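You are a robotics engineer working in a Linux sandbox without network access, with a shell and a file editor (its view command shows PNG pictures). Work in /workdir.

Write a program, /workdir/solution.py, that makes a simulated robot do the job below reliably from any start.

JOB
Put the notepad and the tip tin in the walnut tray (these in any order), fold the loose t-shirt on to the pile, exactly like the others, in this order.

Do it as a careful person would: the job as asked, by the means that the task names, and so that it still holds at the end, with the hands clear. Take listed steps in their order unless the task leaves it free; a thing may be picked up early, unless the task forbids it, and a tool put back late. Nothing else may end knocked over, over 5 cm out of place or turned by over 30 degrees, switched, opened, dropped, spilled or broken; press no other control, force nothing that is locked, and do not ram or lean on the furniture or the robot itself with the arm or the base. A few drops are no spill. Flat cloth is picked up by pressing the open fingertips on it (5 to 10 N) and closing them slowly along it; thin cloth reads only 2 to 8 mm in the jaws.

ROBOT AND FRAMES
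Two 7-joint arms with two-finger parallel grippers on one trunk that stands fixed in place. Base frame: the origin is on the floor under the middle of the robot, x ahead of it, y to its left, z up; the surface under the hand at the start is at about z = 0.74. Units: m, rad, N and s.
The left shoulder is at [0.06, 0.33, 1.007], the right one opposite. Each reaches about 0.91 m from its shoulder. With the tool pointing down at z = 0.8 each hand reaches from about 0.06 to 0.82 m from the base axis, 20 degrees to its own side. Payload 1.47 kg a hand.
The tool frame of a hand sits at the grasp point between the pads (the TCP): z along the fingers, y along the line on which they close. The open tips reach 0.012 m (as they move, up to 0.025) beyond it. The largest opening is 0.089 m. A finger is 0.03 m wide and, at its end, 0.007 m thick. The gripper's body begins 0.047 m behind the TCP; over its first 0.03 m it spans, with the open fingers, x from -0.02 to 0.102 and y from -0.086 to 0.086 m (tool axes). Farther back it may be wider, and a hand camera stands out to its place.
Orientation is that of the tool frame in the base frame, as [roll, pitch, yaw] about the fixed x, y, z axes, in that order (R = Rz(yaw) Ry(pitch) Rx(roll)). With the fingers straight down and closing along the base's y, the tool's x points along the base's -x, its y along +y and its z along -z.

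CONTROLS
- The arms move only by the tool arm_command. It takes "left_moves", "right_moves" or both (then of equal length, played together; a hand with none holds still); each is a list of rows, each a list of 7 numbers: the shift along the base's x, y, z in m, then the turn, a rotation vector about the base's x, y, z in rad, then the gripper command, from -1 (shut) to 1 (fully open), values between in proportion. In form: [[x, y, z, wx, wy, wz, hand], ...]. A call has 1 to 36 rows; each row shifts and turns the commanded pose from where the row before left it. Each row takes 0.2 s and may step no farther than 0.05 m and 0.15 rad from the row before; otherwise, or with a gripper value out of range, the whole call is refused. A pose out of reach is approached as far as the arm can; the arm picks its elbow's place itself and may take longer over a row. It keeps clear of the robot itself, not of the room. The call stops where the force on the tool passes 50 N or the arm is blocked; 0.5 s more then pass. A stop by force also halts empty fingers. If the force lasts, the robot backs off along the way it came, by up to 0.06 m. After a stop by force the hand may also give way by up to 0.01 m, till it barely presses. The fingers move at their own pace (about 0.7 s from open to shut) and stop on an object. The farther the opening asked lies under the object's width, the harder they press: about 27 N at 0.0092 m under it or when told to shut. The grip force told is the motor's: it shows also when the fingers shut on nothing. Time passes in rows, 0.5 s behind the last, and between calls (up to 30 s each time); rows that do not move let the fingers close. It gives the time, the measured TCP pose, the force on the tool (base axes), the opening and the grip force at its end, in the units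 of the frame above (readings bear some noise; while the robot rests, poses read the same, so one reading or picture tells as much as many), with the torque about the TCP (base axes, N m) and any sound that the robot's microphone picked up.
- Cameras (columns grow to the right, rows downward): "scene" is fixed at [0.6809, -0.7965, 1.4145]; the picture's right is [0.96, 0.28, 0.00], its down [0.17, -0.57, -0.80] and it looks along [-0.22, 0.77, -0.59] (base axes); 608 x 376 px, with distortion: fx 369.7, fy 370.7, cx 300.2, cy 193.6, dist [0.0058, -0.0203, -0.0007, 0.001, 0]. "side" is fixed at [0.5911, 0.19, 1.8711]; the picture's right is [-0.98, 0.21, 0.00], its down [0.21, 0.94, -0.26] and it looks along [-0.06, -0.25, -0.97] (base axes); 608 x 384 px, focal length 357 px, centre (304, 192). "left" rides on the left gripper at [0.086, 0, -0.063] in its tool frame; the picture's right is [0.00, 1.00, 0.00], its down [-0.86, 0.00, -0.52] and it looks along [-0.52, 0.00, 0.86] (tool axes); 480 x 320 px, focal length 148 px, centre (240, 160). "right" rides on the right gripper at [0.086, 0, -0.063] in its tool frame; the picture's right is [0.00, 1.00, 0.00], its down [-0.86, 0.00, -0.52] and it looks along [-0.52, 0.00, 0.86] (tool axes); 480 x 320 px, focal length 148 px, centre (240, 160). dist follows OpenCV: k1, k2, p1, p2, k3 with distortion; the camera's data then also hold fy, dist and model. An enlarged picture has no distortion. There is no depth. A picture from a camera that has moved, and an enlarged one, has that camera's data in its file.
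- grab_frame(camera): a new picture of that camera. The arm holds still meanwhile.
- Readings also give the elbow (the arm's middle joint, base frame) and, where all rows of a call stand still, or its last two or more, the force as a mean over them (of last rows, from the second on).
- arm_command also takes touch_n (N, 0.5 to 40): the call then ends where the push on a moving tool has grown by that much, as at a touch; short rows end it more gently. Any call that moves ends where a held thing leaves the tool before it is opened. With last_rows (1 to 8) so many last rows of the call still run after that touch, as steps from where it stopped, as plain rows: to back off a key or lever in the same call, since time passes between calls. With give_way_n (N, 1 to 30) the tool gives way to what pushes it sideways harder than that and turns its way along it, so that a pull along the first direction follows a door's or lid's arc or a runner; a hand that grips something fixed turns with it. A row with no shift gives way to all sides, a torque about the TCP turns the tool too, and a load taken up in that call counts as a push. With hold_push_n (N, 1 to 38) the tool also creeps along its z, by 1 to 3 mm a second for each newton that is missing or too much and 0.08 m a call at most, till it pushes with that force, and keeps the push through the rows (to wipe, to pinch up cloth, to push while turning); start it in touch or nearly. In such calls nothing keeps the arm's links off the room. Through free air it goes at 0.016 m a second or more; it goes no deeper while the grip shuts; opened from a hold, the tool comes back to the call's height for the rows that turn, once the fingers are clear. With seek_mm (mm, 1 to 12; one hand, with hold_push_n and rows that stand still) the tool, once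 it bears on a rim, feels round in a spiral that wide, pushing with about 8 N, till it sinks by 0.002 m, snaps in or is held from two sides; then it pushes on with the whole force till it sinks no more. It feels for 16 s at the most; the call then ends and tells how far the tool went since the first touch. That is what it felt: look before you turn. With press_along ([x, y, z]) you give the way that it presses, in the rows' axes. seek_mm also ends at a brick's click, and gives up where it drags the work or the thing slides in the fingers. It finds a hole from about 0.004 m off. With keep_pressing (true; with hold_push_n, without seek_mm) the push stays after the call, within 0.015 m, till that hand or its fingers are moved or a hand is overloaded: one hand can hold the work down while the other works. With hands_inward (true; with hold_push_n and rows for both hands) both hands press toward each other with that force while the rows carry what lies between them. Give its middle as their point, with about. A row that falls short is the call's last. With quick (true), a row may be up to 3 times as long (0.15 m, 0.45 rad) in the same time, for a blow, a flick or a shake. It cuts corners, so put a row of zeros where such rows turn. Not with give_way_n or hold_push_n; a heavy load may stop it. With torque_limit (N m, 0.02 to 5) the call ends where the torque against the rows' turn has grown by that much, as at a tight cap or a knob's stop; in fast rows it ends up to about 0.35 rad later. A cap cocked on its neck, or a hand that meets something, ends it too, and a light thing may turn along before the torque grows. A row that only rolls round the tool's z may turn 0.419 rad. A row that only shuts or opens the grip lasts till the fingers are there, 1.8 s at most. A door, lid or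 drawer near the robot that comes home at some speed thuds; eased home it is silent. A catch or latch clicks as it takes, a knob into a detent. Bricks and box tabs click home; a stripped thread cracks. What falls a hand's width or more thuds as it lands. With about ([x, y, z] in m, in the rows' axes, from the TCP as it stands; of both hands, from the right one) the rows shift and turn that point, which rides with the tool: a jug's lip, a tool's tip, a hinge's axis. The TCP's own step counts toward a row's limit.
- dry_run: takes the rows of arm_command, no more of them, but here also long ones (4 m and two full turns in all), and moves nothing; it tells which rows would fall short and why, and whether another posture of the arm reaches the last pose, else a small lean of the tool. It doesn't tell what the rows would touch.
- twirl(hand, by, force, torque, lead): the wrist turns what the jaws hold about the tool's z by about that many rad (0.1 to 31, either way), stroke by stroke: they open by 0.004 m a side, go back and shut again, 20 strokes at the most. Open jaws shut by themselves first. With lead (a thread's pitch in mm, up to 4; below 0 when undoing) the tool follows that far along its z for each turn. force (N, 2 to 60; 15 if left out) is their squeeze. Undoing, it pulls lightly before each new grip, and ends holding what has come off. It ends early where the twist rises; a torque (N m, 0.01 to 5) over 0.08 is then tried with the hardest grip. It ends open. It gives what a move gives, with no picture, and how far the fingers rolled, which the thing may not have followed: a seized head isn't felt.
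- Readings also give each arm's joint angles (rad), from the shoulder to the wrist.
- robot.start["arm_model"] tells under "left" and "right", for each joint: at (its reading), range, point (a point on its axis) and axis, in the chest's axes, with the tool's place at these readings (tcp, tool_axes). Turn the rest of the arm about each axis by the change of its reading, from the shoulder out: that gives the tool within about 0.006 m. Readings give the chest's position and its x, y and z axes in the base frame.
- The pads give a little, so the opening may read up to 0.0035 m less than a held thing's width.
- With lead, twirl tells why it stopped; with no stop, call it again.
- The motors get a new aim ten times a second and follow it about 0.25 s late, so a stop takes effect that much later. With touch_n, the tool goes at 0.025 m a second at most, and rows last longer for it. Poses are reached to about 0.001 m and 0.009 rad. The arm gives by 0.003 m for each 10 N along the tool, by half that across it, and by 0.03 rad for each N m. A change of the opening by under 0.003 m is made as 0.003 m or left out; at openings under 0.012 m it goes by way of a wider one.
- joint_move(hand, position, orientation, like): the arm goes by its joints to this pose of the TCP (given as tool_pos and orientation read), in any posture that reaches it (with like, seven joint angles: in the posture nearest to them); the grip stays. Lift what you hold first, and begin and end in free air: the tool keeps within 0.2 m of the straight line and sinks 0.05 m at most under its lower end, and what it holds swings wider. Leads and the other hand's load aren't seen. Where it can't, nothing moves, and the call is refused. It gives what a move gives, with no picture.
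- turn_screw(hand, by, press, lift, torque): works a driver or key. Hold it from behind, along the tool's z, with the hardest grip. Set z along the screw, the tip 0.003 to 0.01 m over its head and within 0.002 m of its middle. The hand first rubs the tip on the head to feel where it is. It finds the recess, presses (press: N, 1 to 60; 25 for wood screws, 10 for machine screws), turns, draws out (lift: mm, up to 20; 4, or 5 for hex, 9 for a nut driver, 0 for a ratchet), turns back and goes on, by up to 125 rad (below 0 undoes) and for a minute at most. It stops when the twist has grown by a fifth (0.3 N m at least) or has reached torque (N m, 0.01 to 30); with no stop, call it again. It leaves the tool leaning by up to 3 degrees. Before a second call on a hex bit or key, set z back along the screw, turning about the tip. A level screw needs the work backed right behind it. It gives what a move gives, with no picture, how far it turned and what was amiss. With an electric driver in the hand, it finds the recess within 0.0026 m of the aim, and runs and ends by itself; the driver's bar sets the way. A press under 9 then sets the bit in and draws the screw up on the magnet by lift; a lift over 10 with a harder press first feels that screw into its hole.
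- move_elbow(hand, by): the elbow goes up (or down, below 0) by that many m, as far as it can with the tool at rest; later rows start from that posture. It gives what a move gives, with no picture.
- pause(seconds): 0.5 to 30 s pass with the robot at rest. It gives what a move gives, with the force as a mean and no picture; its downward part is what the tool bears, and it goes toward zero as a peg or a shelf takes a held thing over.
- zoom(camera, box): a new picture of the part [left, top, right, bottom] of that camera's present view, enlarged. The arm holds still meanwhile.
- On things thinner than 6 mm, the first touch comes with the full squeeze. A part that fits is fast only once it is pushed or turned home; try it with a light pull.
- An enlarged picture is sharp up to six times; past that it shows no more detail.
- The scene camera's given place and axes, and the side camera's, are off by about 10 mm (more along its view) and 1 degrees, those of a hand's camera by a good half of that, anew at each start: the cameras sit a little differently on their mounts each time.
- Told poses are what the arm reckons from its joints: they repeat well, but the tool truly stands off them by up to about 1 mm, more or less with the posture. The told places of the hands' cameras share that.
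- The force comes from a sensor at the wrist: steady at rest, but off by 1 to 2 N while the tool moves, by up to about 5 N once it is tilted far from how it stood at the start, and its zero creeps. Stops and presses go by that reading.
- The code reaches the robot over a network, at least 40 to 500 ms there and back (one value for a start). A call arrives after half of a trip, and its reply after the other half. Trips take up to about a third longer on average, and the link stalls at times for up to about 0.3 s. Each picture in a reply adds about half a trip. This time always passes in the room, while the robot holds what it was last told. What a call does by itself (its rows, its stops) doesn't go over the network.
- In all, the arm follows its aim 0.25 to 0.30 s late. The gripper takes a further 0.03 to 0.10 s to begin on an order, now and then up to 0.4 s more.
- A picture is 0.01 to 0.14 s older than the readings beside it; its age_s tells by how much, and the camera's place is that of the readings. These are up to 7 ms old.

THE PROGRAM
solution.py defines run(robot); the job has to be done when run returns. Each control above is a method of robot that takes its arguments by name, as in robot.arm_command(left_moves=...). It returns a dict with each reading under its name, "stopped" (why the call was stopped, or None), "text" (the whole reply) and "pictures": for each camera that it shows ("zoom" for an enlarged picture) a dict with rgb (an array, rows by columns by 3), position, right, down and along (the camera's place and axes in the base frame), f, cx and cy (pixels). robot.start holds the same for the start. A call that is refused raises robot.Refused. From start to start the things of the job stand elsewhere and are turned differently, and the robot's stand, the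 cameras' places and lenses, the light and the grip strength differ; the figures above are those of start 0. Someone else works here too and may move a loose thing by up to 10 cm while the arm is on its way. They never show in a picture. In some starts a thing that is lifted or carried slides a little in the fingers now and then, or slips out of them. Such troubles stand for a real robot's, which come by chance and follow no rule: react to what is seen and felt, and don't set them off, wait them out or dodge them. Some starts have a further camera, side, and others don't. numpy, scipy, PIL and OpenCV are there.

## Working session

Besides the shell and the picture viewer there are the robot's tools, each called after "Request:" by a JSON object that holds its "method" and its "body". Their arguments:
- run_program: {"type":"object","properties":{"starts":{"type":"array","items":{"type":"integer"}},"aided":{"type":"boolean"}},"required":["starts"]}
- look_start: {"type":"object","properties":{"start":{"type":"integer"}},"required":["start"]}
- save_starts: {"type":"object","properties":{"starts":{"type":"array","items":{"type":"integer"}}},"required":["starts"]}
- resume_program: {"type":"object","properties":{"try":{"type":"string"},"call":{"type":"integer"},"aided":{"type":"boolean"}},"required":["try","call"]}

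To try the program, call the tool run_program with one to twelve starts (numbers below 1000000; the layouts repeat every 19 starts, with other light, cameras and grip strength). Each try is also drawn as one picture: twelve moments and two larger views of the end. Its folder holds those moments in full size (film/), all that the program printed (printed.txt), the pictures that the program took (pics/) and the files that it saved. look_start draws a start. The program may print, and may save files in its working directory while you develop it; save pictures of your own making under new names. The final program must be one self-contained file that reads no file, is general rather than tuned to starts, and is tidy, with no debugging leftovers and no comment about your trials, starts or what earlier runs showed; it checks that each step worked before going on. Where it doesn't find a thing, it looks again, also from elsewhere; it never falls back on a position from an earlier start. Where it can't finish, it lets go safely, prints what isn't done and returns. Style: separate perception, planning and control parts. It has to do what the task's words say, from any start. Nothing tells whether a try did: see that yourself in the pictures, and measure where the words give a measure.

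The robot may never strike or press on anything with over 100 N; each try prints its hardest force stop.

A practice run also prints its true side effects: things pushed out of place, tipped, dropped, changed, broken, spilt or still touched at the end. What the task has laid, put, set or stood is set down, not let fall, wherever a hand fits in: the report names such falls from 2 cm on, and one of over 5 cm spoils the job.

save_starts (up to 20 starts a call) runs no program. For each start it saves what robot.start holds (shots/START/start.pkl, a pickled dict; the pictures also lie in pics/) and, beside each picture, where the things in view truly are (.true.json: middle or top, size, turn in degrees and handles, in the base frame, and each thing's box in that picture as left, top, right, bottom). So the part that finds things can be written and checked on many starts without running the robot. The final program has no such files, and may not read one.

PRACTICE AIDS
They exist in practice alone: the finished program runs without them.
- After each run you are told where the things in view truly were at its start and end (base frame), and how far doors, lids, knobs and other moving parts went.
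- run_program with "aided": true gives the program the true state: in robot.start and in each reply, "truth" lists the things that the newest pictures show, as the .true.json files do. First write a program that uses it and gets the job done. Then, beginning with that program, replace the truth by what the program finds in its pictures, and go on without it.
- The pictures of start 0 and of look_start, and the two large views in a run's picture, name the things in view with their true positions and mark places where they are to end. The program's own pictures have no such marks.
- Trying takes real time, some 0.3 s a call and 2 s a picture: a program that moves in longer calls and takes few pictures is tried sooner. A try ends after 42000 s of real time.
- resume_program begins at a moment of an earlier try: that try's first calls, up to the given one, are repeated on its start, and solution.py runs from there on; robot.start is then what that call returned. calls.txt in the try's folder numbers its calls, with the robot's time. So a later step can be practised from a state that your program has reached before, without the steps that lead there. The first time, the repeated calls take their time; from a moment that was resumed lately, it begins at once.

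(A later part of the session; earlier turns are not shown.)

```bash
cd /workdir; cat dev/p0_head.py dev/p1_see.py dev/p2_find.py
```

```text
"""Put the notepad and the tip tin in the tray, then fold the t-shirt on to the pile.

The shirt is hung from a hem corner, spread along its diagonal, laid flat and
face up, its two sides are tucked under, and the strip is picked up across its
middle and laid on the pile.  Every stage is checked by camera or by the
fingers' opening; a stage that went wrong sends the shirt back to be spread anew.
"""
import re
from dataclasses import dataclass

import cv2
import numpy as np
from scipy import ndimage, optimize
from scipy.spatial import cKDTree
from scipy.spatial.transform import Rotation

# ----------------------------------------------------------------------------
# The robot and the things of the job (m, rad, N)
# ----------------------------------------------------------------------------

LEFT, RIGHT = HANDS = ('left', 'right')
SHOULDER = {LEFT: np.array([0.06, 0.33, 1.007]), RIGHT: np.array([0.06, -0.33, 1.007])}
ARM_SPAN, WRIST_LENGTH, WRIST_OFFSET = 0.649, 0.247, 0.076
FULL_OPENING = 0.089
TABLE_Z = 0.74
UP = np.array([0.0, 0.0, 1.0])

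TRAY_SIZE, TRAY_HEIGHT, TRAY_FLOOR = (0.13, 0.2), 0.022, 0.004
PILE_SIZE = (0.372, 0.286)


@dataclass(frozen=True)
class Item:
    name: str
    length: float
    width: float
    height: float
    place: float  # where it goes in the tray, along the tray's length


TIN = Item('tip tin', 0.05, 0.05, 0.036, -0.05)
NOTEPAD = Item('notepad', 0.09, 0.055, 0.016, 0.04)

# Half the outline of the open shirt as (across, down), from between the collar's peaks.
HALF_PATTERN = np.array([(0, 0.022), (0.04, 0.017), (0.065, 0.008), (0.078, 0), (0.092, 0.016),
                         (0.209, 0.061), (0.366, 0.17), (0.295, 0.285), (0.25, 0.275),
                         (0.25, 0.68), (0, 0.68)])
SHIRT_HALF_WIDTH, SHIRT_LENGTH = HALF_PATTERN[-2]
LOGO_DOWN, LOGO_AREA = 0.188, 0.0034
NEAR, FAR = 1, -1  # the sides of a shirt that lies with its hem to the left


class Mishap(Exception):
    """A step did not work out."""


# ----------------------------------------------------------------------------
# Geometry
# ----------------------------------------------------------------------------

def norm(v):
    return float(np.linalg.norm(v))


def unit(v):
    return np.asarray(v, float) / max(norm(v), 1e-9)


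def heading(angle):
    return np.array([np.cos(angle), np.sin(angle)])


def bearing(v):
    return float(np.arctan2(v[1], v[0]))


def half_turn(angle):
    """The same line's angle within a quarter turn of zero."""
    return (angle + np.pi / 2) % np.pi - np.pi / 2


def turn(rotation_vector):
    return Rotation.from_rotvec(rotation_vector).as_matrix()


def at(xy, z):
    return np.array([xy[0], xy[1], z], float)


@dataclass
class Box:
    """A rectangle on the table; yaw is the direction of its first size."""
    centre: np.ndarray
    size: tuple
    yaw: float

    def point(self, ahead, left=0.0):
        return self.centre + ahead * heading(self.yaw) + left * heading(self.yaw + np.pi / 2)

    def corners(self):
        return [self.point(a * self.size[0] / 2, b * self.size[1] / 2) for a in (-1, 1) for b in (-1, 1)]

    def measures(self, size, tolerance):
        return bool(np.all(abs(np.sort(self.size) - np.sort(size)) < tolerance))

    def beyond(self, points):
        """How far points lie outside the rectangle (below zero inside)."""
        d = np.asarray(points) - self.centre
        return np.maximum(abs(d @ heading(self.yaw)) - self.size[0] / 2,
                          abs(d @ heading(self.yaw + np.pi / 2)) - self.size[1] / 2)

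    @staticmethod
    def around(points):
        """The smallest rectangle round the points, with its first size nearest to x."""
        centre, size, degrees = cv2.minAreaRect(np.asarray(points, np.float32) * 1000)
        yaw, size = half_turn(np.radians(degrees)), np.array(size) / 1000
        if abs(yaw) > np.pi / 4:
            yaw, size = half_turn(yaw + np.pi / 2), size[::-1]
        return Box(np.array(centre) / 1000, tuple(size), yaw)


# ----------------------------------------------------------------------------
# Perception: pictures, top views and colours
# ----------------------------------------------------------------------------

CELL = 0.002
GRID_X, GRID_Y = np.arange(1.2, 0.05, -CELL), np.arange(1.3, -0.7, -CELL)
GRID = np.stack(np.meshgrid(GRID_X, GRID_Y, indexing='ij'), -1)


def cell_of(xy):
    xy = np.asarray(xy)
    return (GRID_X[0] - xy[..., 0]) / CELL, (GRID_Y[0] - xy[..., 1]) / CELL


def sample(grid, xy):
    """Values of a top view at places on the table."""
    rows, cols = cell_of(np.atleast_2d(xy))
    return grid[np.clip(np.rint(rows).astype(int), 0, grid.shape[0] - 1),
                np.clip(np.rint(cols).astype(int), 0, grid.shape[1] - 1)]


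def disc(radius):
    cells = 2 * int(round(radius / CELL)) + 1
    return cv2.getStructuringElement(cv2.MORPH_ELLIPSE, (cells, cells))


def opened(mask, radius):
    return cv2.morphologyEx(mask.astype(np.uint8), cv2.MORPH_OPEN, disc(radius)) > 0


def closed(mask, radius):
    return cv2.morphologyEx(mask.astype(np.uint8), cv2.MORPH_CLOSE, disc(radius)) > 0


def filled(mask):
    outlines, _ = cv2.findContours(mask.astype(np.uint8), cv2.RETR_EXTERNAL, cv2.CHAIN_APPROX_SIMPLE)
    return cv2.drawContours(np.zeros(mask.shape, np.uint8), outlines, -1, 1, cv2.FILLED) > 0


def hull(mask):
    corners = cv2.convexHull(cv2.findNonZero(mask.astype(np.uint8)))
    return cv2.fillConvexPoly(np.zeros(mask.shape, np.uint8), corners, 1) > 0


def depth_in(mask):
    return cv2.distanceTransform(mask.astype(np.uint8), cv2.DIST_L2, 5) * CELL


def area(mask):
    return np.count_nonzero(mask) * CELL ** 2


def blobs(mask, least):
    """The connected parts of a top view's mask of at least that area, largest first."""
    _, labels, stats, _ = cv2.connectedComponentsWithStats(mask.astype(np.uint8))
    sizes = stats[1:, cv2.CC_STAT_AREA] * CELL ** 2
    return [labels == k + 1 for k in np.argsort(-sizes)[:8] if sizes[k] >= least]


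class View:
    """A hand camera's picture; mount corrects the camera's told place and axes."""

    def __init__(self, hand, picture, mount):
        self.hand, self.picture = hand, picture
        self.position, self.matrix = self.camera(mount)
        self.rgb = cv2.GaussianBlur(np.asarray(picture['rgb'], np.float32), (0, 0), 0.7)
        r, g, b = np.moveaxis(self.rgb + 6, -1, 0)
        self.light = g
        self.warmth, self.yellow = (r - g) / (r + g), (g - b) / (g + b)
        self.redness, self.blue = self.warmth - self.yellow, b / r

    def camera(self, mount):
        p = self.picture
        axes = np.array([p['right'], p['down'], p['along']], float).T
        lens = np.array([[p['f'], 0, p['cx'] - 0.5], [0, p['f'], p['cy'] - 0.5], [0, 0, 1]])
        turned = axes @ Rotation.from_rotvec(mount[3:]).as_matrix()
        return np.asarray(p['position']) + axes @ mount[:3], lens @ turned.T

    def pixel(self, point, mount=None):
        position, matrix = (self.position, self.matrix) if mount is None else self.camera(mount)
        q = matrix @ (point - position)
        return q[:2] / q[2]

    def top(self, layer, z):
        """A layer of the picture as seen from above, for what lies at height z."""
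        corner = np.array([GRID_X[0], GRID_Y[0], z]) - self.position
        warp = self.matrix @ np.column_stack([(0, -CELL, 0), (-CELL, 0, 0), corner])
        top = cv2.warpPerspective(np.asarray(layer, np.float32), warp, (len(GRID_Y), len(GRID_X)),
                                  flags=cv2.INTER_LINEAR | cv2.WARP_INVERSE_MAP)
        depth = np.add.outer(warp[2, 1] * np.arange(len(GRID_X)), warp[2, 0] * np.arange(len(GRID_Y)))
        top[depth + warp[2, 2] < 0.01] = 0
        return top

    def covers(self, box, z):
        """Whether the picture shows all of a rectangle at height z."""
        rows, cols = self.light.shape
        pixels = np.array([self.pixel(at(corner, z)) for corner in box.corners()])
        return bool(np.all(pixels > 2) and np.all(pixels < (cols - 3, rows - 3)))

    def footprint(self, mask, low, high):
        """The ground plan of an upright thing between two heights, from its silhouette."""
        return (self.top(mask, low) > 0.5) & (self.top(mask, high) > 0.5)

    def cloth(self):
        """Where the picture shows shirt cloth, as a share from 0 to 1."""
        return np.clip((self.redness - 0.13) / 0.1 + 0.5, 0, 1)


def calibrate(sightings, guesses):
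    """Fit both cameras' mounts to (view, landmark, pixel) sightings of fixed landmarks.

    Returns the mounts, the landmarks' places and each sighting's miss in pixels.
    """
    names = list(guesses)
    spread = np.tile([0.006] * 3 + [0.01] * 3, 2)

    def unpack(values):
        return dict(zip(HANDS, values[:12].reshape(2, 6))), dict(zip(names, values[12:].reshape(-1, 3)))

    def misses(values):
        mounts, marks = unpack(values)
        return np.array([view.pixel(marks[name], mounts[view.hand]) - pixel for view, name, pixel in sightings])

    def residuals(values):
        return np.r_[misses(values).ravel() / 0.4, values[:12] / spread]

    start = np.r_[np.zeros(12), np.ravel([guesses[name] for name in names])]
    values = optimize.least_squares(residuals, start, loss='soft_l1', f_scale=2, x_scale=0.01).x
    return (*unpack(values), np.linalg.norm(misses(values), axis=1))


# ----------------------------------------------------------------------------
# Perception: the table, the pile, the tray and the small things
# ----------------------------------------------------------------------------

@dataclass
class Table:
    """The two edges that bound the work: the near one (x) and the left one (y)."""
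    near: float
    left: float


def run_length(mask, start, direction, limit=0.45):
    """How far the mask goes on from a point in a direction."""
    steps = np.arange(0, limit, CELL / 2)
    inside = sample(mask, start + np.outer(steps, direction))
    return float(steps[np.argmin(inside)]) if not inside.all() else limit


def edges_of(mask, box, stations):
    """How far the mask reaches to the left and to the right of a rectangle's axis, at stations along it."""
    side = heading(box.yaw + np.pi / 2)
    return np.array([[run_length(mask, box.point(s), way) for s in stations] for way in (side, -side)])


def centred(mask, box, stations):
    """The rectangle shifted sideways and turned on to the mask's middle line."""
    left, right = edges_of(mask, box, stations)
    slope, offset = np.polyfit(stations, (left - right) / 2, 1)
    return Box(box.point(0, offset), box.size, box.yaw + slope)


def find_pile(view, top):
    """The rectangle of the folded shirts, from their fold to their collar's peaks, or None."""
    for part in blobs(opened(view.top(view.cloth(), top - 0.006) > 0.5, 0.006), 0.06):
        box, solid = Box.around(GRID[part]), hull(part)
        if box.measures(PILE_SIZE, 0.05) and area(filled(part)) > 0.78 * np.prod(box.size):
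            box = centred(solid, box, np.linspace(-0.13, 0.1, 12))
            to_fold = run_length(solid, box.centre, -heading(box.yaw))
            return Box(box.point(PILE_SIZE[0] / 2 - to_fold), PILE_SIZE, box.yaw)
    return None


def find_table(view, pile):
    """The table's edges, each as the sharpest fall in brightness away from the pile."""
    light = np.log(view.top(view.light, TABLE_Z) + 1)

    def edge(profile, places, low, high):
        rise = np.gradient(ndimage.gaussian_filter1d(profile, 1.5))
        return float(places[np.argmax(np.where((places > low) & (places < high), rise, -np.inf))])

    x, y = pile.centre
    near = edge(-np.median(light[:, (GRID_Y > y + 0.2) & (GRID_Y < y + 0.9)], axis=1), GRID_X, x - 0.4, x - 0.18)
    left = edge(np.median(light[(GRID_X > near + 0.03) & (GRID_X < near + 0.6)], axis=0), GRID_Y, y + 0.9, y + 1.3)
    return Table(near, left)


def find_tray(view, pile):
    """The tray's outer rectangle, or None."""
    rim = TABLE_Z + TRAY_HEIGHT
    around = abs(pile.beyond(GRID) - 0.05) < 0.04
    wood = np.percentile(view.top(view.light, rim)[around], 75)
    dark = (view.light < 0.55 * wood) & (view.redness < 0.2) & (view.warmth > 0.05)
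    for part in blobs(opened(view.footprint(dark, TABLE_Z, rim) & (pile.beyond(GRID) > 0.005), 0.002), 0.004):
        box = Box.around(GRID[part])
        if box.measures(TRAY_SIZE, 0.02):
            return box
    return None


def tin_shapes(view):
    """Silhouettes of the picture's yellow things, made whole where glare cuts into them."""
    yellow = (view.yellow > 0.27) & (view.redness < 0.0) & (view.warmth < 0.27) & (view.light > 30)
    _, labels, stats, _ = cv2.connectedComponentsWithStats(yellow.astype(np.uint8))
    sizes = stats[1:, cv2.CC_STAT_AREA]
    return [hull(labels == k + 1) for k in np.argsort(-sizes)[:6] if sizes[k] > 20]


def find_item(view, item, region, floor):
    """The rectangle of the tin or the notepad, standing at height floor in the region, or None."""
    if item is TIN:
        parts = [view.footprint(shape, floor, floor + item.height) & region for shape in tin_shapes(view)]
    else:
        cover = view.top((view.warmth < 0.06) & (view.blue > 0.72) & (view.light > 30), floor + item.height) > 0.5
        parts = blobs(opened(filled(closed(cover & region, 0.002)), 0.008), 0.0)
    for part in parts:
        if area(part) > 0.45 * item.length * item.width:
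            box = Box.around(GRID[part])
            if box.measures((item.length, item.width), 0.02):
                return box if box.size[0] > box.size[1] else Box(box.centre, box.size[::-1], box.yaw + np.pi / 2)
    return None


def sight_tin(view, near):
    """The middle of the tin's silhouette, in pixels, or None."""
    if view.covers(Box(near[:2], (0.09, 0.09), 0), near[2]):
        for shape in tin_shapes(view):
            middle = np.argwhere(shape).mean(0)[::-1]
            if norm(middle - view.pixel(near)) < 0.04 * view.picture['f'] / norm(near - view.position):
                return middle
    return None


def sight_tray(view, pile):
    """The middle of the tray, in pixels, or None."""
    tray = find_tray(view, pile)
    if tray is None or not view.covers(tray, TABLE_Z):
        return None
    return view.pixel(at(tray.centre, TABLE_Z + TRAY_HEIGHT / 2))
```

```bash
cd /workdir; cat dev/p3_shirt.py dev/p4_plan.py
```

```text
# ----------------------------------------------------------------------------
# Perception: the loose shirt
# ----------------------------------------------------------------------------

def pattern_points():
    """Evenly spaced points of the open shirt's outline, and their outward normals."""
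    points, normals = [], []
    for a, b in zip(HALF_PATTERN[:-1], HALF_PATTERN[1:]):
        count = max(1, round(norm(b - a) / 0.006))
        points += [a + (b - a) * (k + 0.5) / count for k in range(count)]
        normals += [unit(b - a)[::-1] * (1, -1)] * count
    return np.vstack([points, np.multiply(points, (-1, 1))]), np.vstack([normals, np.multiply(normals, (-1, 1))])


PATTERN, PATTERN_NORMALS = pattern_points()
ACROSS, DOWN = PATTERN.T
COLLAR = (abs(ACROSS) < 0.115) & (DOWN < 0.1)
HEM = DOWN > SHIRT_LENGTH - 0.001


def shoulder_part(side, out_to):
    return (side * ACROSS > 0.115) & (side * ACROSS < out_to) & (DOWN < 0.17)


def side_part(side):
    return (side * ACROSS > SHIRT_HALF_WIDTH - 0.001) & (DOWN > 0.32)


def shoulder_down(across):
    return float(np.interp(abs(across), HALF_PATTERN[:7, 0], HALF_PATTERN[:7, 1]))


class Cloth:
    """The loose shirt's silhouette and print as they lie on the table."""

    def __init__(self, mask, pale):
        self.mask = filled(mask)
        self.logo = pale & ~mask & (depth_in(self.mask) > 0.01)
        self.centre = GRID[self.mask].mean(0)
        rim = max(cv2.findContours(self.mask.astype(np.uint8), cv2.RETR_EXTERNAL, cv2.CHAIN_APPROX_NONE)[0], key=len)
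        self.outline = ndimage.gaussian_filter1d(GRID[rim[:, 0, 1], rim[:, 0, 0]], 1.0, axis=0, mode='wrap')
        tangents = np.roll(self.outline, -3, axis=0) - np.roll(self.outline, 3, axis=0)
        self.normals = tangents[:, ::-1] * (1, -1) / (np.linalg.norm(tangents, axis=1, keepdims=True) + 1e-9)
        if sample(self.mask, self.outline + 0.006 * self.normals).mean() > 0.5:
            self.normals *= -1
        self.outline += self.normals * CELL / 2
        self.edges = cKDTree(np.hstack([self.outline, 0.015 * self.normals]))

    def right_end(self):
        return self.outline[np.argmin(self.outline[:, 1])]

    def nearest_edge(self, points, normals):
        """Distances to, and numbers of, the nearest outline points that face the same way."""
        return self.edges.query(np.concatenate([points, 0.015 * normals], -1))

    def tips(self, radius=0.035):
        """For each outline point: the share of cloth round it, and the way into the cloth."""
        kernel = disc(radius).astype(np.float32)
        share = cv2.filter2D(self.mask.astype(np.float32), -1, kernel / kernel.sum())
        rows, cols = np.gradient(cv2.GaussianBlur(share, (0, 0), 2))
        inward = -np.stack([sample(rows, self.outline), sample(cols, self.outline)], -1)
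        return sample(share, self.outline), inward / (np.linalg.norm(inward, axis=1, keepdims=True) + 1e-9)


def find_cloth(view, pile, z=TABLE_Z + 0.004):
    """The shirt's part that lies beside the pile, or None."""
    beside = (pile.beyond(GRID) > 0.012) & (GRID[..., 1] > pile.centre[1] - 0.4)
    cloth = view.cloth()
    parts = blobs(opened(view.footprint(cloth, z, z + 0.03) & beside, 0.008), 0.003)
    if not parts:
        return None
    pale = view.top(view.light > 1.6 * np.median(view.light[cloth > 0.99]), z) > 0.5
    near = depth_in(~parts[0]) < 0.04
    return Cloth(blobs((view.top(cloth, z) > 0.5) & beside & near, 0.0)[0], pale)


class Shirt:
    """The pattern laid over the cloth; across is positive on the near side of a shirt with its hem to the left."""

    def __init__(self, cloth, origin, frame):
        self.cloth, self.origin, self.frame = cloth, origin, frame
        self.across, self.down = unit(frame[:, 0]), unit(frame[:, 1])

    def point(self, across, down):
        return self.origin + self.frame @ (across, down)

    def locate(self, points):
        return (points - self.origin) @ np.linalg.inv(self.frame).T

    def placed(self, part):
        return self.origin + PATTERN[part] @ self.frame.T, PATTERN_NORMALS[part] @ self.frame.T

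    def shows(self, part, within=0.012):
        """The share of a part of the pattern that the silhouette follows."""
        return float(np.mean(self.cloth.nearest_edge(*self.placed(part))[0] < within))

    def logo_share(self):
        """How much of the print on the chest shows."""
        across, down = self.locate(GRID[self.cloth.logo]).T
        return np.count_nonzero((abs(across) < 0.06) & (abs(down - LOGO_DOWN) < 0.08)) * CELL ** 2 / LOGO_AREA

    def face_up(self):
        return self.logo_share() > 0.1

    def lies_flat(self):
        """Whether the print, the far side and the hem are where the pattern has them."""
        return (self.logo_share() > 0.7 and abs(norm(self.frame[:, 1]) - 1) < 0.03 and self.shows(side_part(FAR)) > 0.7
                and self.shows(HEM & (ACROSS > -0.2) & (ACROSS < 0.08)) > 0.85)

    def shoulder(self, across, inset):
        """A place just inside the shoulder's edge."""
        inside = self.point(across, shoulder_down(across) + 0.04)
        return inside - (np.clip(run_length(self.cloth.mask, inside, -self.down), 0.025, 0.05) - inset) * self.down

    def hem(self, across, inset):
        """A place just inside the hem."""
        inside = self.point(across, SHIRT_LENGTH - 0.08)
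        return inside + (run_length(self.cloth.mask, inside, self.down) - inset) * self.down

    def fitted(self, part, stiffness):
        """The pattern pulled on to the silhouette; the stiffer, the less it shears and stretches."""
        shirt = self
        for grasp in (0.04, 0.025, 0.015, 0.01, 0.008, 0.008):
            distance, index = self.cloth.nearest_edge(*shirt.placed(part))
            weight = 1 / (1 + (distance / grasp) ** 2)
            edge, normal = self.cloth.outline[index], self.cloth.normals[index]
            design = np.hstack([normal, normal * PATTERN[part, :1], normal * PATTERN[part, 1:]]) * weight[:, None]
            turn, _, back = np.linalg.svd(shirt.frame)
            a, d = (turn @ back).T
            zero = np.zeros(2)
            strain = stiffness * np.array([np.r_[zero, a, zero], np.r_[zero, zero, d], 0.3 * np.r_[zero, d, a]])
            values = np.linalg.lstsq(np.vstack([design, strain]),
                                     np.r_[np.sum(edge * normal, 1) * weight, stiffness, stiffness, 0], rcond=None)[0]
            shirt = Shirt(self.cloth, values[:2], values[2:].reshape(2, 2).T)
        return shirt


def find_collar(cloth):
    """The pattern laid with its collar on the one in the silhouette, or None."""
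    outline, span = cloth.outline, 2 * HALF_PATTERN[3, 0]
    yoke = COLLAR | shoulder_part(1, 0.2) | shoulder_part(-1, 0.2)
    candidates = []
    for k in range(0, len(outline), 2):
        ahead = outline[(k + np.arange(50, 110)) % len(outline)]
        other = ahead[np.argmin(abs(np.linalg.norm(ahead - outline[k], axis=1) - span))]
        origin, across = (outline[k] + other) / 2, unit(other - outline[k])
        down = np.array([across[1], -across[0]])
        if sample(cloth.mask, origin)[0]:
            continue
        for sign in (1, -1):
            shirt = Shirt(cloth, origin, sign * np.column_stack([across, down]))
            if sample(cloth.mask, shirt.point(0, 0.05))[0]:
                misses = np.minimum(cloth.nearest_edge(*shirt.placed(yoke))[0], 0.015)
                candidates.append((np.average(misses, weights=1 + 2 * COLLAR[yoke]), k, shirt))
    if not candidates:
        return None
    shirt = min(candidates, key=lambda candidate: candidate[0])[2].fitted(yoke, 1.0)
    return shirt if shirt.shows(COLLAR, 0.008) > 0.75 else None


def find_body(cloth):
    """The pattern fitted to the collar, the far side and the hem, or None."""
    shirt = find_collar(cloth)
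    return shirt and shirt.fitted(COLLAR | shoulder_part(FAR, 0.2) | side_part(FAR) | HEM, 1.0)


class Strip:
    """The shirt with both sides tucked under; its axis is centred on the middle of the hem and faces that way."""

    def __init__(self, cloth, rough, length):
        self.mask, self.length = cloth.mask, length
        box = centred(self.mask, rough, np.linspace(-0.2, 0.24, 12))
        self.axis = Box(box.point(run_length(self.mask, box.centre, heading(box.yaw))), box.size, box.yaw)

    @staticmethod
    def of(shirt):
        strip = Strip(shirt.cloth, Box(shirt.point(0, 0.36), (SHIRT_LENGTH, PILE_SIZE[1]), bearing(shirt.down)), 0)
        strip.length, strip.collar_off = (strip.axis.centre - shirt.origin) @ turn(strip.axis.yaw * UP)[:2, :2]
        return strip

    def sides(self, from_hem):
        """How far the near and the far side lie from the axis, at these distances from the hem."""
        return edges_of(self.mask, self.axis, -np.asarray(from_hem))

    def is_even(self):
        sides = self.sides(np.arange(0.04, 0.62, 0.02))
        return (abs(self.length - SHIRT_LENGTH) < 0.025 and abs(self.collar_off) < 0.025
                and 0.11 < sides.min() and sides.max() < 0.155)


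# ----------------------------------------------------------------------------
# Planning: tool poses within the arms' reach
# ----------------------------------------------------------------------------

FINGERS_DOWN = np.diag([1.0, -1.0, -1.0])
CAMERA_PLACE = np.array([0.086, 0.0, -0.063])
ALONG_X, ALONG_Y = np.pi / 2, 0.0  # the yaws at which the jaws close along the base's x and y


@dataclass
class Pose:
    """A waypoint; what is None stays as it is."""
    position: np.ndarray = None
    axes: np.ndarray = None
    opening: float = None

    def shifted(self, by, opening=None):
        return Pose(self.position + by, self.axes, opening)

    def step_to(self, other):
        """The shift and the turn that lead to another pose."""
        return np.r_[other.position - self.position, Rotation.from_matrix(other.axes @ self.axes.T).as_rotvec()]


def in_steps(starts, paths, pace):
    """Each hand's poses, row by row, on its way through the waypoints; the hands reach them together."""
    steps, now = {hand: [] for hand in paths}, dict(starts)
    for k in range(max(map(len, paths.values()))):
        goals = {}
        for hand, path in paths.items():
            given = vars(path[min(k, len(path) - 1)])
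            goals[hand] = Pose(**{name: old if given[name] is None else given[name] for name, old in vars(now[hand]).items()})
        legs = {hand: now[hand].step_to(goals[hand]) for hand in paths}
        count = max(1, *(int(np.ceil(max(norm(leg[:3]) / pace[0], norm(leg[3:]) / pace[1]) - 1e-6)) for leg in legs.values()))
        for hand, leg in legs.items():
            steps[hand] += [Pose(now[hand].position + share * leg[:3], turn(share * leg[3:]) @ now[hand].axes, goals[hand].opening)
                            for share in np.arange(1, count + 1) / count]
        now = goals
    return steps


def tool_axes(yaw, lean=0.0, towards=None):
    """Fingers down with the camera on the side of yaw, then leant so that they point out towards a bearing."""
    towards = yaw if towards is None else towards
    return turn(lean * at(heading(towards - np.pi / 2), 0)) @ turn(yaw * UP) @ FINGERS_DOWN


def outward(hand, point):
    return bearing(point[:2] - SHOULDER[hand][:2])


def slack(hand, point, axes):
    """How much farther the arm could stretch at this pose."""
    arm = point - SHOULDER[hand]
    along = arm @ axes[:, 2]
    return ARM_SPAN - np.hypot(norm(arm - along * axes[:, 2]) - WRIST_OFFSET, along - WRIST_LENGTH)


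def reach_left(hand, offset, z, reach=0.885):
    """How far the hand gets from its shoulder along one level axis, at an offset along the other."""
    return float(np.sqrt(max(reach ** 2 - offset ** 2 - (z - SHOULDER[hand][2]) ** 2, 0.0)))


def farthest_x(hand, y, z, reach=0.885):
    return SHOULDER[hand][0] + reach_left(hand, y - SHOULDER[hand][1], z, reach)


def carrying(hand, point, yaw, spare=0.025):
    """A pose in the air that leans away from the shoulder no more than the reach asks."""
    point, best = np.array(point, float), (-np.inf, None)
    for lean in np.arange(0, 2.3, 0.05):
        axes = tool_axes(yaw, lean, outward(hand, point))
        best = max(best, (slack(hand, point, axes), axes), key=lambda option: option[0])
        if best[0] > spare:
            break
    return Pose(point, best[1])


def tip_drop(lean, opening):
    """How far the fingertips lie under the TCP."""
    beyond = np.interp(opening, (0.035, 0.05, 0.07, 0.089), (0.025, 0.023, 0.019, 0.012))
    return float(beyond * np.cos(lean) + 0.015 * np.sin(lean))


@dataclass
class Stance:
    """How a hand stands on a surface, with both fingertips equally low."""
    xy: np.ndarray
    yaw: float
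    lean: float

    def pose(self, surface, opening):
        return Pose(at(self.xy, surface + tip_drop(self.lean, opening)), tool_axes(self.yaw, self.lean), opening)


def stance_at(hand, xy, yaw, most_turn=0.9, least_lean=0.0, most_lean=1.0):
    """The stance nearest to upright at that yaw (or its opposite) which reaches the place, or None."""
    yaw = outward(hand, xy) + half_turn(yaw - outward(hand, xy))
    crossing = xy[1] * (1 if hand == RIGHT else -1)
    least_lean = min(most_lean, max(least_lean, np.interp(crossing, (0.2, 0.4), (0.0, 0.3))))
    options = [(lean + 0.8 * abs(turn), lean, yaw + turn) for lean in np.arange(least_lean, most_lean + 0.01, 0.05)
               for turn in np.linspace(-most_turn, most_turn, 2 * int(most_turn / 0.1 + 0.5) + 1)]
    for _, lean, turned in sorted(options):
        if slack(hand, at(xy, TABLE_Z + 0.04), tool_axes(turned, lean)) > 0.01:
            return Stance(np.array(xy, float), turned, lean)
    return None


def looking(hand, target, height):
    """A pose whose camera looks at a place on the table, from as nearly over it as the arm gets."""
    home = SHOULDER[hand][:2] + (0.3, 0)
    over = np.array([target[0], min(target[1], 0.12) if hand == RIGHT else max(target[1], -0.12)])
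    for share in np.arange(1, -0.01, -0.05):
        eye = at(home + share * (over - home), TABLE_Z + height)
        sight = unit(at(target, TABLE_Z) - eye)
        axes = tool_axes(0, np.arccos(-sight[2]), bearing(sight)) @ FINGERS_DOWN @ tool_axes(0, 0.25)
        if slack(hand, eye - axes @ CAMERA_PLACE, axes) > 0.02:
            break
    return Pose(eye - axes @ CAMERA_PLACE, axes, FULL_OPENING)


def calibration_poses(hand, target):
    """Poses that show a landmark from several sides, distances and rolls."""
    towards, poses = outward(hand, target), []
    for lean, distance, roll in ((0.6, 0.5, 0.0), (0.4, 0.36, 0.9), (0.4, 0.36, -0.9), (0.8, 0.24, 0.0)):
        axes = tool_axes(towards + roll, lean, towards)
        poses.append(Pose(target - axes[:, 2] * distance, axes))
    return poses


def paths_of(waypoints, yaws, spare=0.025):
    """Each hand's way through its points, carrying at its yaw."""
    return {hand: [carrying(hand, point, yaws[hand], spare) for point in points] for hand, points in waypoints.items()}


def side_lay(table, y, length, reach):
    """Both hands' points for laying down, towards the robot, the shirt that hangs by its side."""
    def point(hand, x, height):
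        own_y = y if hand == RIGHT else y + length
        return min(x, farthest_x(hand, own_y, TABLE_Z + height, reach)), own_y, TABLE_Z + height

    start = min(point(RIGHT, table.near + 0.525, 0.43)[0], point(LEFT, table.near + 0.525, 0.48)[0])
    end = max(start - 0.455, table.near - 0.02, 0.225)
    # (share of the way out, the right hand's height, how much nearer and higher the left one is)
    steps = ((1, 0.55, 0, 0.05), (1, 0.43, 0, 0.05), (0.57, 0.23, 0.02, 0.04), (0.07, 0.053, 0.04, 0.015), (0, 0.043, 0.045, 0))
    return {RIGHT: [point(RIGHT, end + share * (start - end), z) for share, z, _, _ in steps],
            LEFT: [point(LEFT, end + share * (start - end) - dx, z + dz) for share, z, dx, dz in steps]}


def cross_stances(strip, shift=0.0):
    """Where the hands pinch the strip across its middle if it lay that much farther right, or None."""
    to_fold, yaw = strip.length - CROSS_FOLD, strip.axis.yaw - np.pi / 2
    (near,), (far,) = strip.sides([to_fold])
    left = stance_at(LEFT, strip.axis.point(-to_fold, CROSS_INSET - far) - (0, shift), yaw, 0.5, 0, 0.45)
    right = left and stance_at(RIGHT, strip.axis.point(-to_fold, near - CROSS_INSET) - (0, shift), yaw, 0.5,
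                               left.lean + 0.25, left.lean + 0.5)
    return right and {LEFT: left, RIGHT: right}


def pile_lay(pile, top, start, out):
    """The steps that bring the doubled strip over the pile's far end (two) and lay it towards the robot."""
    angle = pile.yaw + np.pi / 2
    steps = ((pile.point(out), 0.39), (pile.point(min(out, 0.185)), 0.35), (pile.point(-0.11), 0.08), (pile.point(-0.17), 0.045))
    return ([(at((start + pile.point(0.1)) / 2 - (0, 0.07), top + 0.41), angle - 0.2, CROSS_TILT)]
            + [(at(xy, top + z), angle, CROSS_TILT if z > 0.1 else CROSS_TILT * (z - 0.045) / 0.07) for xy, z in steps])


@dataclass
class CrossHold:
    """Both hands on the line across the strip's middle, as they pinched it."""
    stances: dict
    gap: float

    @property
    def angle(self):
        return bearing(self.stances[LEFT].xy - self.stances[RIGHT].xy)

    def pose(self, hand, middle, angle, tilt):
        """The fingers tilt towards each other, which keeps the hanging sides from flaring, and pitch as the reach asks."""
        stance, line, inward = self.stances[hand], at(heading(angle), 0), 1 if hand == RIGHT else -1
        point, closing = middle - inward * self.gap / 2 * line, np.cross(line, UP)
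        level = tool_axes(stance.yaw + angle - self.angle, stance.lean)
        options = sorted((abs(pitch) + 2 * more, pitch, more) for pitch in np.arange(-1.8, 1.85, 0.1) for more in np.arange(0, 0.9, 0.1))
        choices = [turn(pitch * line) @ turn(inward * (tilt + more) * closing) @ level for _, pitch, more in options]
        return Pose(point, max(choices, key=lambda axes: min(slack(hand, point, axes), 0.025)))

    def paths(self, steps):
        """Both hands' ways for steps of (the line's middle, its angle, the tilt)."""
        return {hand: [self.pose(hand, *step) for step in steps] for hand in HANDS}


def tip_to_take(cloth, table, near):
    """The stance of the left hand on the most pointed end of the cloth near a place, or None."""
    share, inward = cloth.tips()
    places = cloth.outline + 0.02 * inward
    cost = share + 0.5 * np.linalg.norm(places - near, axis=1)
    usable = ((places[:, 0] > table.near + 0.03) & (places[:, 1] < table.left - 0.13)
              & (np.linalg.norm(places - SHOULDER[LEFT][:2], axis=1) < 0.84))
    if not usable.any():
        return None
    best = np.argmin(np.where(usable, cost, np.inf))
    return stance_at(LEFT, places[best], bearing(inward[best]), most_turn=1.5)
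```

```bash
cd /workdir; cat dev/p5_ctl.py dev/p6_job.py
```

```text
# ----------------------------------------------------------------------------
# Control
# ----------------------------------------------------------------------------

# Paces as the most that one row shifts and turns.
FREE, BRISK, STEADY, CREEP = (0.12, 0.4), (0.07, 0.25), (0.049, 0.148), (0.003, 0.05)
MOST_ROWS = 36
EASY_POSTURE = [0.0, -0.74, 0.0, 1.85, 0.0, 1.53, 0.0]
FINGER_FREE_BOX = [90, 0, 390, 200]
ONE_LAYER, TWO_LAYERS = 0.0012, 0.005  # the least opening that such a pinch of cloth reads


def grip_command(opening):
    return float(np.clip(2 * opening / FULL_OPENING - 1, -1, 1))


class Arms:
    """Moves, grips and pictures, with the latest readings."""

    def __init__(self, robot):
        self.robot, self.readings = robot, dict(robot.start)
        self.opening = {hand: self.width(hand) for hand in HANDS}
        self.mounts = {hand: np.zeros(6) for hand in HANDS}

    def call(self, control, **arguments):
        try:
            reply = getattr(self.robot, control)(**arguments)
        except self.robot.Refused as refusal:
            raise Mishap(f'{control} was refused: {refusal}')
        self.readings.update(reply)
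        trace_call(self, control, reply)  # DEV
        return reply

    def position(self, hand):
        return np.array(self.readings[hand + '_tool_pos'], float)

    def axes(self, hand):
        return Rotation.from_euler('xyz', self.readings[hand + '_orientation']).as_matrix()

    def width(self, hand):
        return self.readings[hand + '_width']

    def span(self):
        return norm(self.position(LEFT) - self.position(RIGHT))

    def raised(self, hand, by):
        return Pose(self.position(hand) + by * UP)

    def look(self, hand, box=FINGER_FREE_BOX):
        if box is None:
            picture = self.call('grab_frame', camera=hand)['pictures'][hand]
        else:
            picture = self.call('zoom', camera=hand, box=box)['pictures']['zoom']
        return View(hand, picture, self.mounts[hand])

    def unwind(self, hand, pose):
        """Go to a pose by the joints, into an easy posture with the elbow up."""
        self.call('joint_move', hand=hand, position=pose.position.tolist(), like=EASY_POSTURE,
                  orientation=Rotation.from_matrix(pose.axes).as_euler('xyz').tolist())

    def park(self, hand):
        self.unwind(hand, Pose(np.array([0.36, SHOULDER[hand][1], 1.3]), tool_axes(0, 0.5)))

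    def pose(self, hand):
        return Pose(self.position(hand), self.axes(hand), self.opening[hand])

    def rows(self, steps):
        """The arm command's rows for each hand's poses."""
        return {hand + '_moves': [[*a.step_to(b).tolist(), grip_command(b.opening)]
                                  for a, b in zip([self.pose(hand)] + poses, poses)]
                for hand, poses in steps.items()}

    def follow(self, paths, pace=STEADY, **options):
        """Take the hands through their waypoints in step; tells whether a touch that was asked for ended that."""
        if pace[0] > 0.05:
            options['quick'] = True
        for _ in range(15):
            steps = in_steps({hand: self.pose(hand) for hand in paths}, paths, pace)
            reply = self.call('arm_command', **self.rows({hand: own[:MOST_ROWS] for hand, own in steps.items()}), **options)
            short = len(paths) > 1 and re.search(r'out of reach.*?row (\d+)', reply['text'])
            done = int(short[1]) if short else MOST_ROWS
            self.opening.update({hand: own[:done][-1].opening for hand, own in steps.items()})
            paths = {hand: own[done:] for hand, own in steps.items()}
            if reply['stopped'] and 'touch_n' not in options:
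                raise Mishap(f"a move ended early ({reply['stopped']})")
            if reply['stopped'] or not all(paths.values()):
                return bool(reply['stopped'])
        raise Mishap('a hand does not get along its way')

    def first_in_reach(self, plans):
        """The first of several sets of paths that the arms can follow, or else the last."""
        for paths in plans:
            steps = in_steps({hand: self.pose(hand) for hand in paths}, paths, FREE)
            text = self.call('dry_run', **self.rows(steps))['text']
            trace('dry', text[:170] if 'fall short' in text else 'ok')  # DEV
            if 'fall short' not in text:
                break
        return paths

    def go(self, hand, *path, pace=STEADY, **options):
        return self.follow({hand: path}, pace, **options)

    def feel_down(self, hand, most):
        """Lower the hand until it, or what it holds, touches something."""
        return self.go(hand, self.raised(hand, -most), pace=CREEP, touch_n=3.5)

    def arrive(self, poses):
        """Make sure that the hands have got to these poses."""
        def off():
            return max(norm(self.position(hand) - pose.position) for hand, pose in poses.items())

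        if off() > 0.005:
            self.follow({hand: [pose] for hand, pose in poses.items()})
        if off() > 0.015:
            raise Mishap('a hand did not get to its place')

    def pinch(self, stances, surface=TABLE_Z, opening=0.04):
        """Press the open fingertips on the cloth and close them slowly along it."""
        if None in stances.values():
            raise Mishap('the cloth is out of reach')
        poses = {hand: stance.pose(surface + 0.005, opening) for hand, stance in stances.items()}
        self.follow({hand: [pose.shifted(0.05 * UP - 0.08 * pose.axes[:, 2], opening), pose.shifted(0.05 * UP)]
                     for hand, pose in poses.items()}, FREE)
        self.follow({hand: [pose] for hand, pose in poses.items()})
        self.arrive(poses)
        self.follow({hand: [Pose(opening=w) for w in np.linspace(opening, 0, 6)] for hand in poses}, hold_push_n=7.5)

    def holding(self, hands, least=ONE_LAYER):
        return all(self.width(hand) > least for hand in hands)

    def expect_cloth(self, hands, least=ONE_LAYER):
        if not self.holding(hands, least):
            raise Mishap('the cloth is not in the fingers')

    def stretch(self, most, force=2.5):
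        """Draw the hands apart till the cloth between them is taut; gives their distance."""
        apart = unit(self.position(LEFT) - self.position(RIGHT)) * most / 2
        self.follow({LEFT: [Pose(self.position(LEFT) + apart)], RIGHT: [Pose(self.position(RIGHT) - apart)]},
                    (0.005, 0.05), touch_n=force)
        self.expect_cloth(HANDS)
        return self.span()

    def release(self, hands, opening=0.04):
        """Open the fingers and draw them out of the cloth."""
        self.follow({hand: [Pose(opening=opening)] * 3 + [self.raised(hand, 0.05).shifted(-0.05 * self.axes(hand)[:, 2])]
                     for hand in hands})


# ----------------------------------------------------------------------------
# The job: getting to know the table, and the small things
# ----------------------------------------------------------------------------

class Bench:
    """What is known of the table, the pile and the tray, and the looks that tell it."""

    def __init__(self, arms):
        self.arms, self.pile_top = arms, TABLE_Z + 0.04
        for hand in (RIGHT, LEFT):
            arms.park(hand)
        self.pile = self.search(lambda view: find_pile(view, self.pile_top), 'the pile', (0.5, -0.2))
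        self.calibrate()
        self.find_pile()
        self.table = find_table(arms.look(LEFT, None), self.pile)

    def search(self, find, what, place, hand=RIGHT, height=0.52):
        """Look for something from over a place, and then from elsewhere."""
        for shift, higher in (((0, 0), 0), ((-0.1, 0.12), 0.06), ((0.08, -0.12), -0.06), ((0, 0.25), 0.08)):
            self.arms.go(hand, looking(hand, np.add(place, shift), height + higher), pace=FREE)
            found = find(self.arms.look(hand))
            if found is not None:
                return found
        raise Mishap(f'{what} is not to be seen')

    def find_pile(self):
        self.pile = self.search(lambda view: find_pile(view, self.pile_top), 'the pile', self.pile.centre)

    def find_tray(self):
        return self.search(lambda view: find_tray(view, self.pile), 'the tray', self.pile.point(0.2))

    def item_in(self, view, item):
        """The item's rectangle and the height of what it stands on, or None."""
        on_pile = find_item(view, item, self.pile.beyond(GRID) < 0.05, self.pile_top)
        if on_pile is not None and self.pile.beyond(on_pile.centre) < 0:
            return on_pile, self.pile_top
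        beside = find_item(view, item, self.pile.beyond(GRID) < 0.3, TABLE_Z + TRAY_FLOOR / 2)
        return None if beside is None else (beside, TABLE_Z)

    def find_item(self, item):
        return self.search(lambda view: self.item_in(view, item), 'the ' + item.name, self.pile.point(0.12))

    def calibrate(self):
        """Correct both hand cameras' mounts from several looks at the tin and the tray."""
        arms = self.arms
        for _ in range(2):
            box, floor = self.find_item(TIN)
            marks = {'tin': at(box.centre, floor + TIN.height / 2), 'tray': at(self.find_tray().centre, TABLE_Z)}
            views = []
            for hand in (RIGHT, LEFT):
                for pose in calibration_poses(hand, marks['tin']):
                    arms.go(hand, pose, pace=FREE)
                    views.append(arms.look(hand))
                arms.park(hand)
                views.append(arms.look(hand, None))
            sightings = [(view, name, pixel) for view in views
                         for name, pixel in (('tin', sight_tin(view, marks['tin'])), ('tray', sight_tray(view, self.pile)))
                         if pixel is not None]
            if len(sightings) >= 10:
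                mounts, _, misses = calibrate(sightings, marks)
                trace('calibration', len(sightings), np.percentile(misses, [50, 85, 100]), mounts)  # DEV
                if np.percentile(misses, 85) < 2:
                    arms.mounts = mounts
                    return


class Stowing:
    """Takes the small things from the pile to the tray with the right hand."""

    def __init__(self, arms, bench):
        self.arms, self.bench = arms, bench

    def is_in(self, tray, box, item):
        rim = [box.centre + item.width / 2 * heading(a) for a in np.arange(8) * np.pi / 4]
        return tray.beyond(rim if item is TIN else box.corners()).max() < 0.004

    def stow(self, item):
        """Tells whether the item is seen in the tray in the end."""
        for tries_left in range(5, -1, -1):
            try:
                tray = self.bench.find_tray()
                box, floor = self.bench.find_item(item)
                trace(item.name, box, floor, tray)  # DEV
                if self.is_in(tray, box, item):
                    return True
                if tries_left:
                    self.put(item, tray, *self.pick(item, tray, box, floor))
            except Mishap as mishap:
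                print(f'{item.name}: {mishap}')
                self.let_go()
        return False

    def place_in(self, tray, item):
        """The stance for setting the item down, as near to its place in the tray as the arm gets."""
        for nearer in np.linspace(0, (TRAY_SIZE[0] - item.length) / 2 - 0.012, 3):
            stance = stance_at(RIGHT, tray.point(-nearer, item.place), tray.yaw, most_turn=0.2, most_lean=0.85)
            if stance:
                return stance
        return Stance(tray.point(-nearer, item.place), tray.yaw, 0.95)

    def pick(self, item, tray, box, floor):
        """Grip the item, leaning as the tray will ask; gives that lean and the TCP's height over the item's foot."""
        arms, opening = self.arms, item.width + 0.028
        goal = self.place_in(tray, item)
        for _ in range(4):
            stance = Stance(box.centre, goal.yaw if item is TIN else half_turn(box.yaw), goal.lean)
            over = stance.pose(floor + item.height + 0.008, opening)
            arms.go(RIGHT, over.shifted(-0.1 * over.axes[:, 2], opening), pace=FREE)
            seen, floor = self.bench.item_in(arms.look(RIGHT), item) or self.bench.find_item(item)
            moved, box = norm(seen.centre - box.centre), seen
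            if moved < 0.015:
                break
        stance = Stance(box.centre, goal.yaw if item is TIN else half_turn(box.yaw), goal.lean)
        arms.go(RIGHT, stance.pose(floor + item.height + 0.008, opening))
        touched = arms.feel_down(RIGHT, item.height + 0.022)
        found = arms.position(RIGHT)[2] - tip_drop(stance.lean, opening)
        trace('floor', found, touched, box)  # DEV
        if found > floor + 0.01:
            raise Mishap('a finger came down on something')
        grip = stance.pose(found + 0.004, item.width)
        arms.go(RIGHT, Pose(grip.position), *[Pose(opening=item.width - 0.007)] * 3)
        self.expect(item)
        return stance.lean, grip.position[2] - found

    def expect(self, item):
        if abs(self.arms.width(RIGHT) - item.width) > 0.005:
            raise Mishap('it is not in the fingers')

    def put(self, item, tray, lean, stand):
        """Carry the item low over the pile and set it down on the tray's floor."""
        arms = self.arms
        carry = self.bench.pile_top + 0.01 + stand
        start = Pose(at(arms.position(RIGHT), carry), arms.axes(RIGHT))
        arms.go(RIGHT, start)
        for _ in range(3):
            self.expect(item)
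            seen = find_tray(arms.look(LEFT, None), self.bench.pile)
            if seen is not None and norm(seen.centre - tray.centre) > 0.012:
                tray = seen
            goal = self.place_in(tray, item)
            arms.go(RIGHT, Pose(at(goal.xy, carry), tool_axes(goal.yaw, lean)))
            self.expect(item)
            arms.feel_down(RIGHT, carry - stand - TABLE_Z + 0.008)
            foot = arms.position(RIGHT)[2] - stand
            trace('foot', foot)  # DEV
            if foot < TABLE_Z + TRAY_FLOOR + 0.011:
                arms.go(RIGHT, *[Pose(opening=item.width + 0.012)] * 3, arms.raised(RIGHT, 0.09))
                return
            arms.go(RIGHT, Pose(at(goal.xy, carry)), start)
        raise Mishap("it does not get down to the tray's floor")

    def let_go(self):
        """Set down what the hand may still hold, and get clear."""
        arms = self.arms
        try:
            if arms.width(RIGHT) > arms.opening[RIGHT] + 0.002:
                arms.feel_down(RIGHT, 0.06)
            arms.go(RIGHT, *[Pose(opening=arms.width(RIGHT) + 0.012)] * 3, arms.raised(RIGHT, 0.1))
        except Mishap as mishap:
            print(f'letting go: {mishap}')
```

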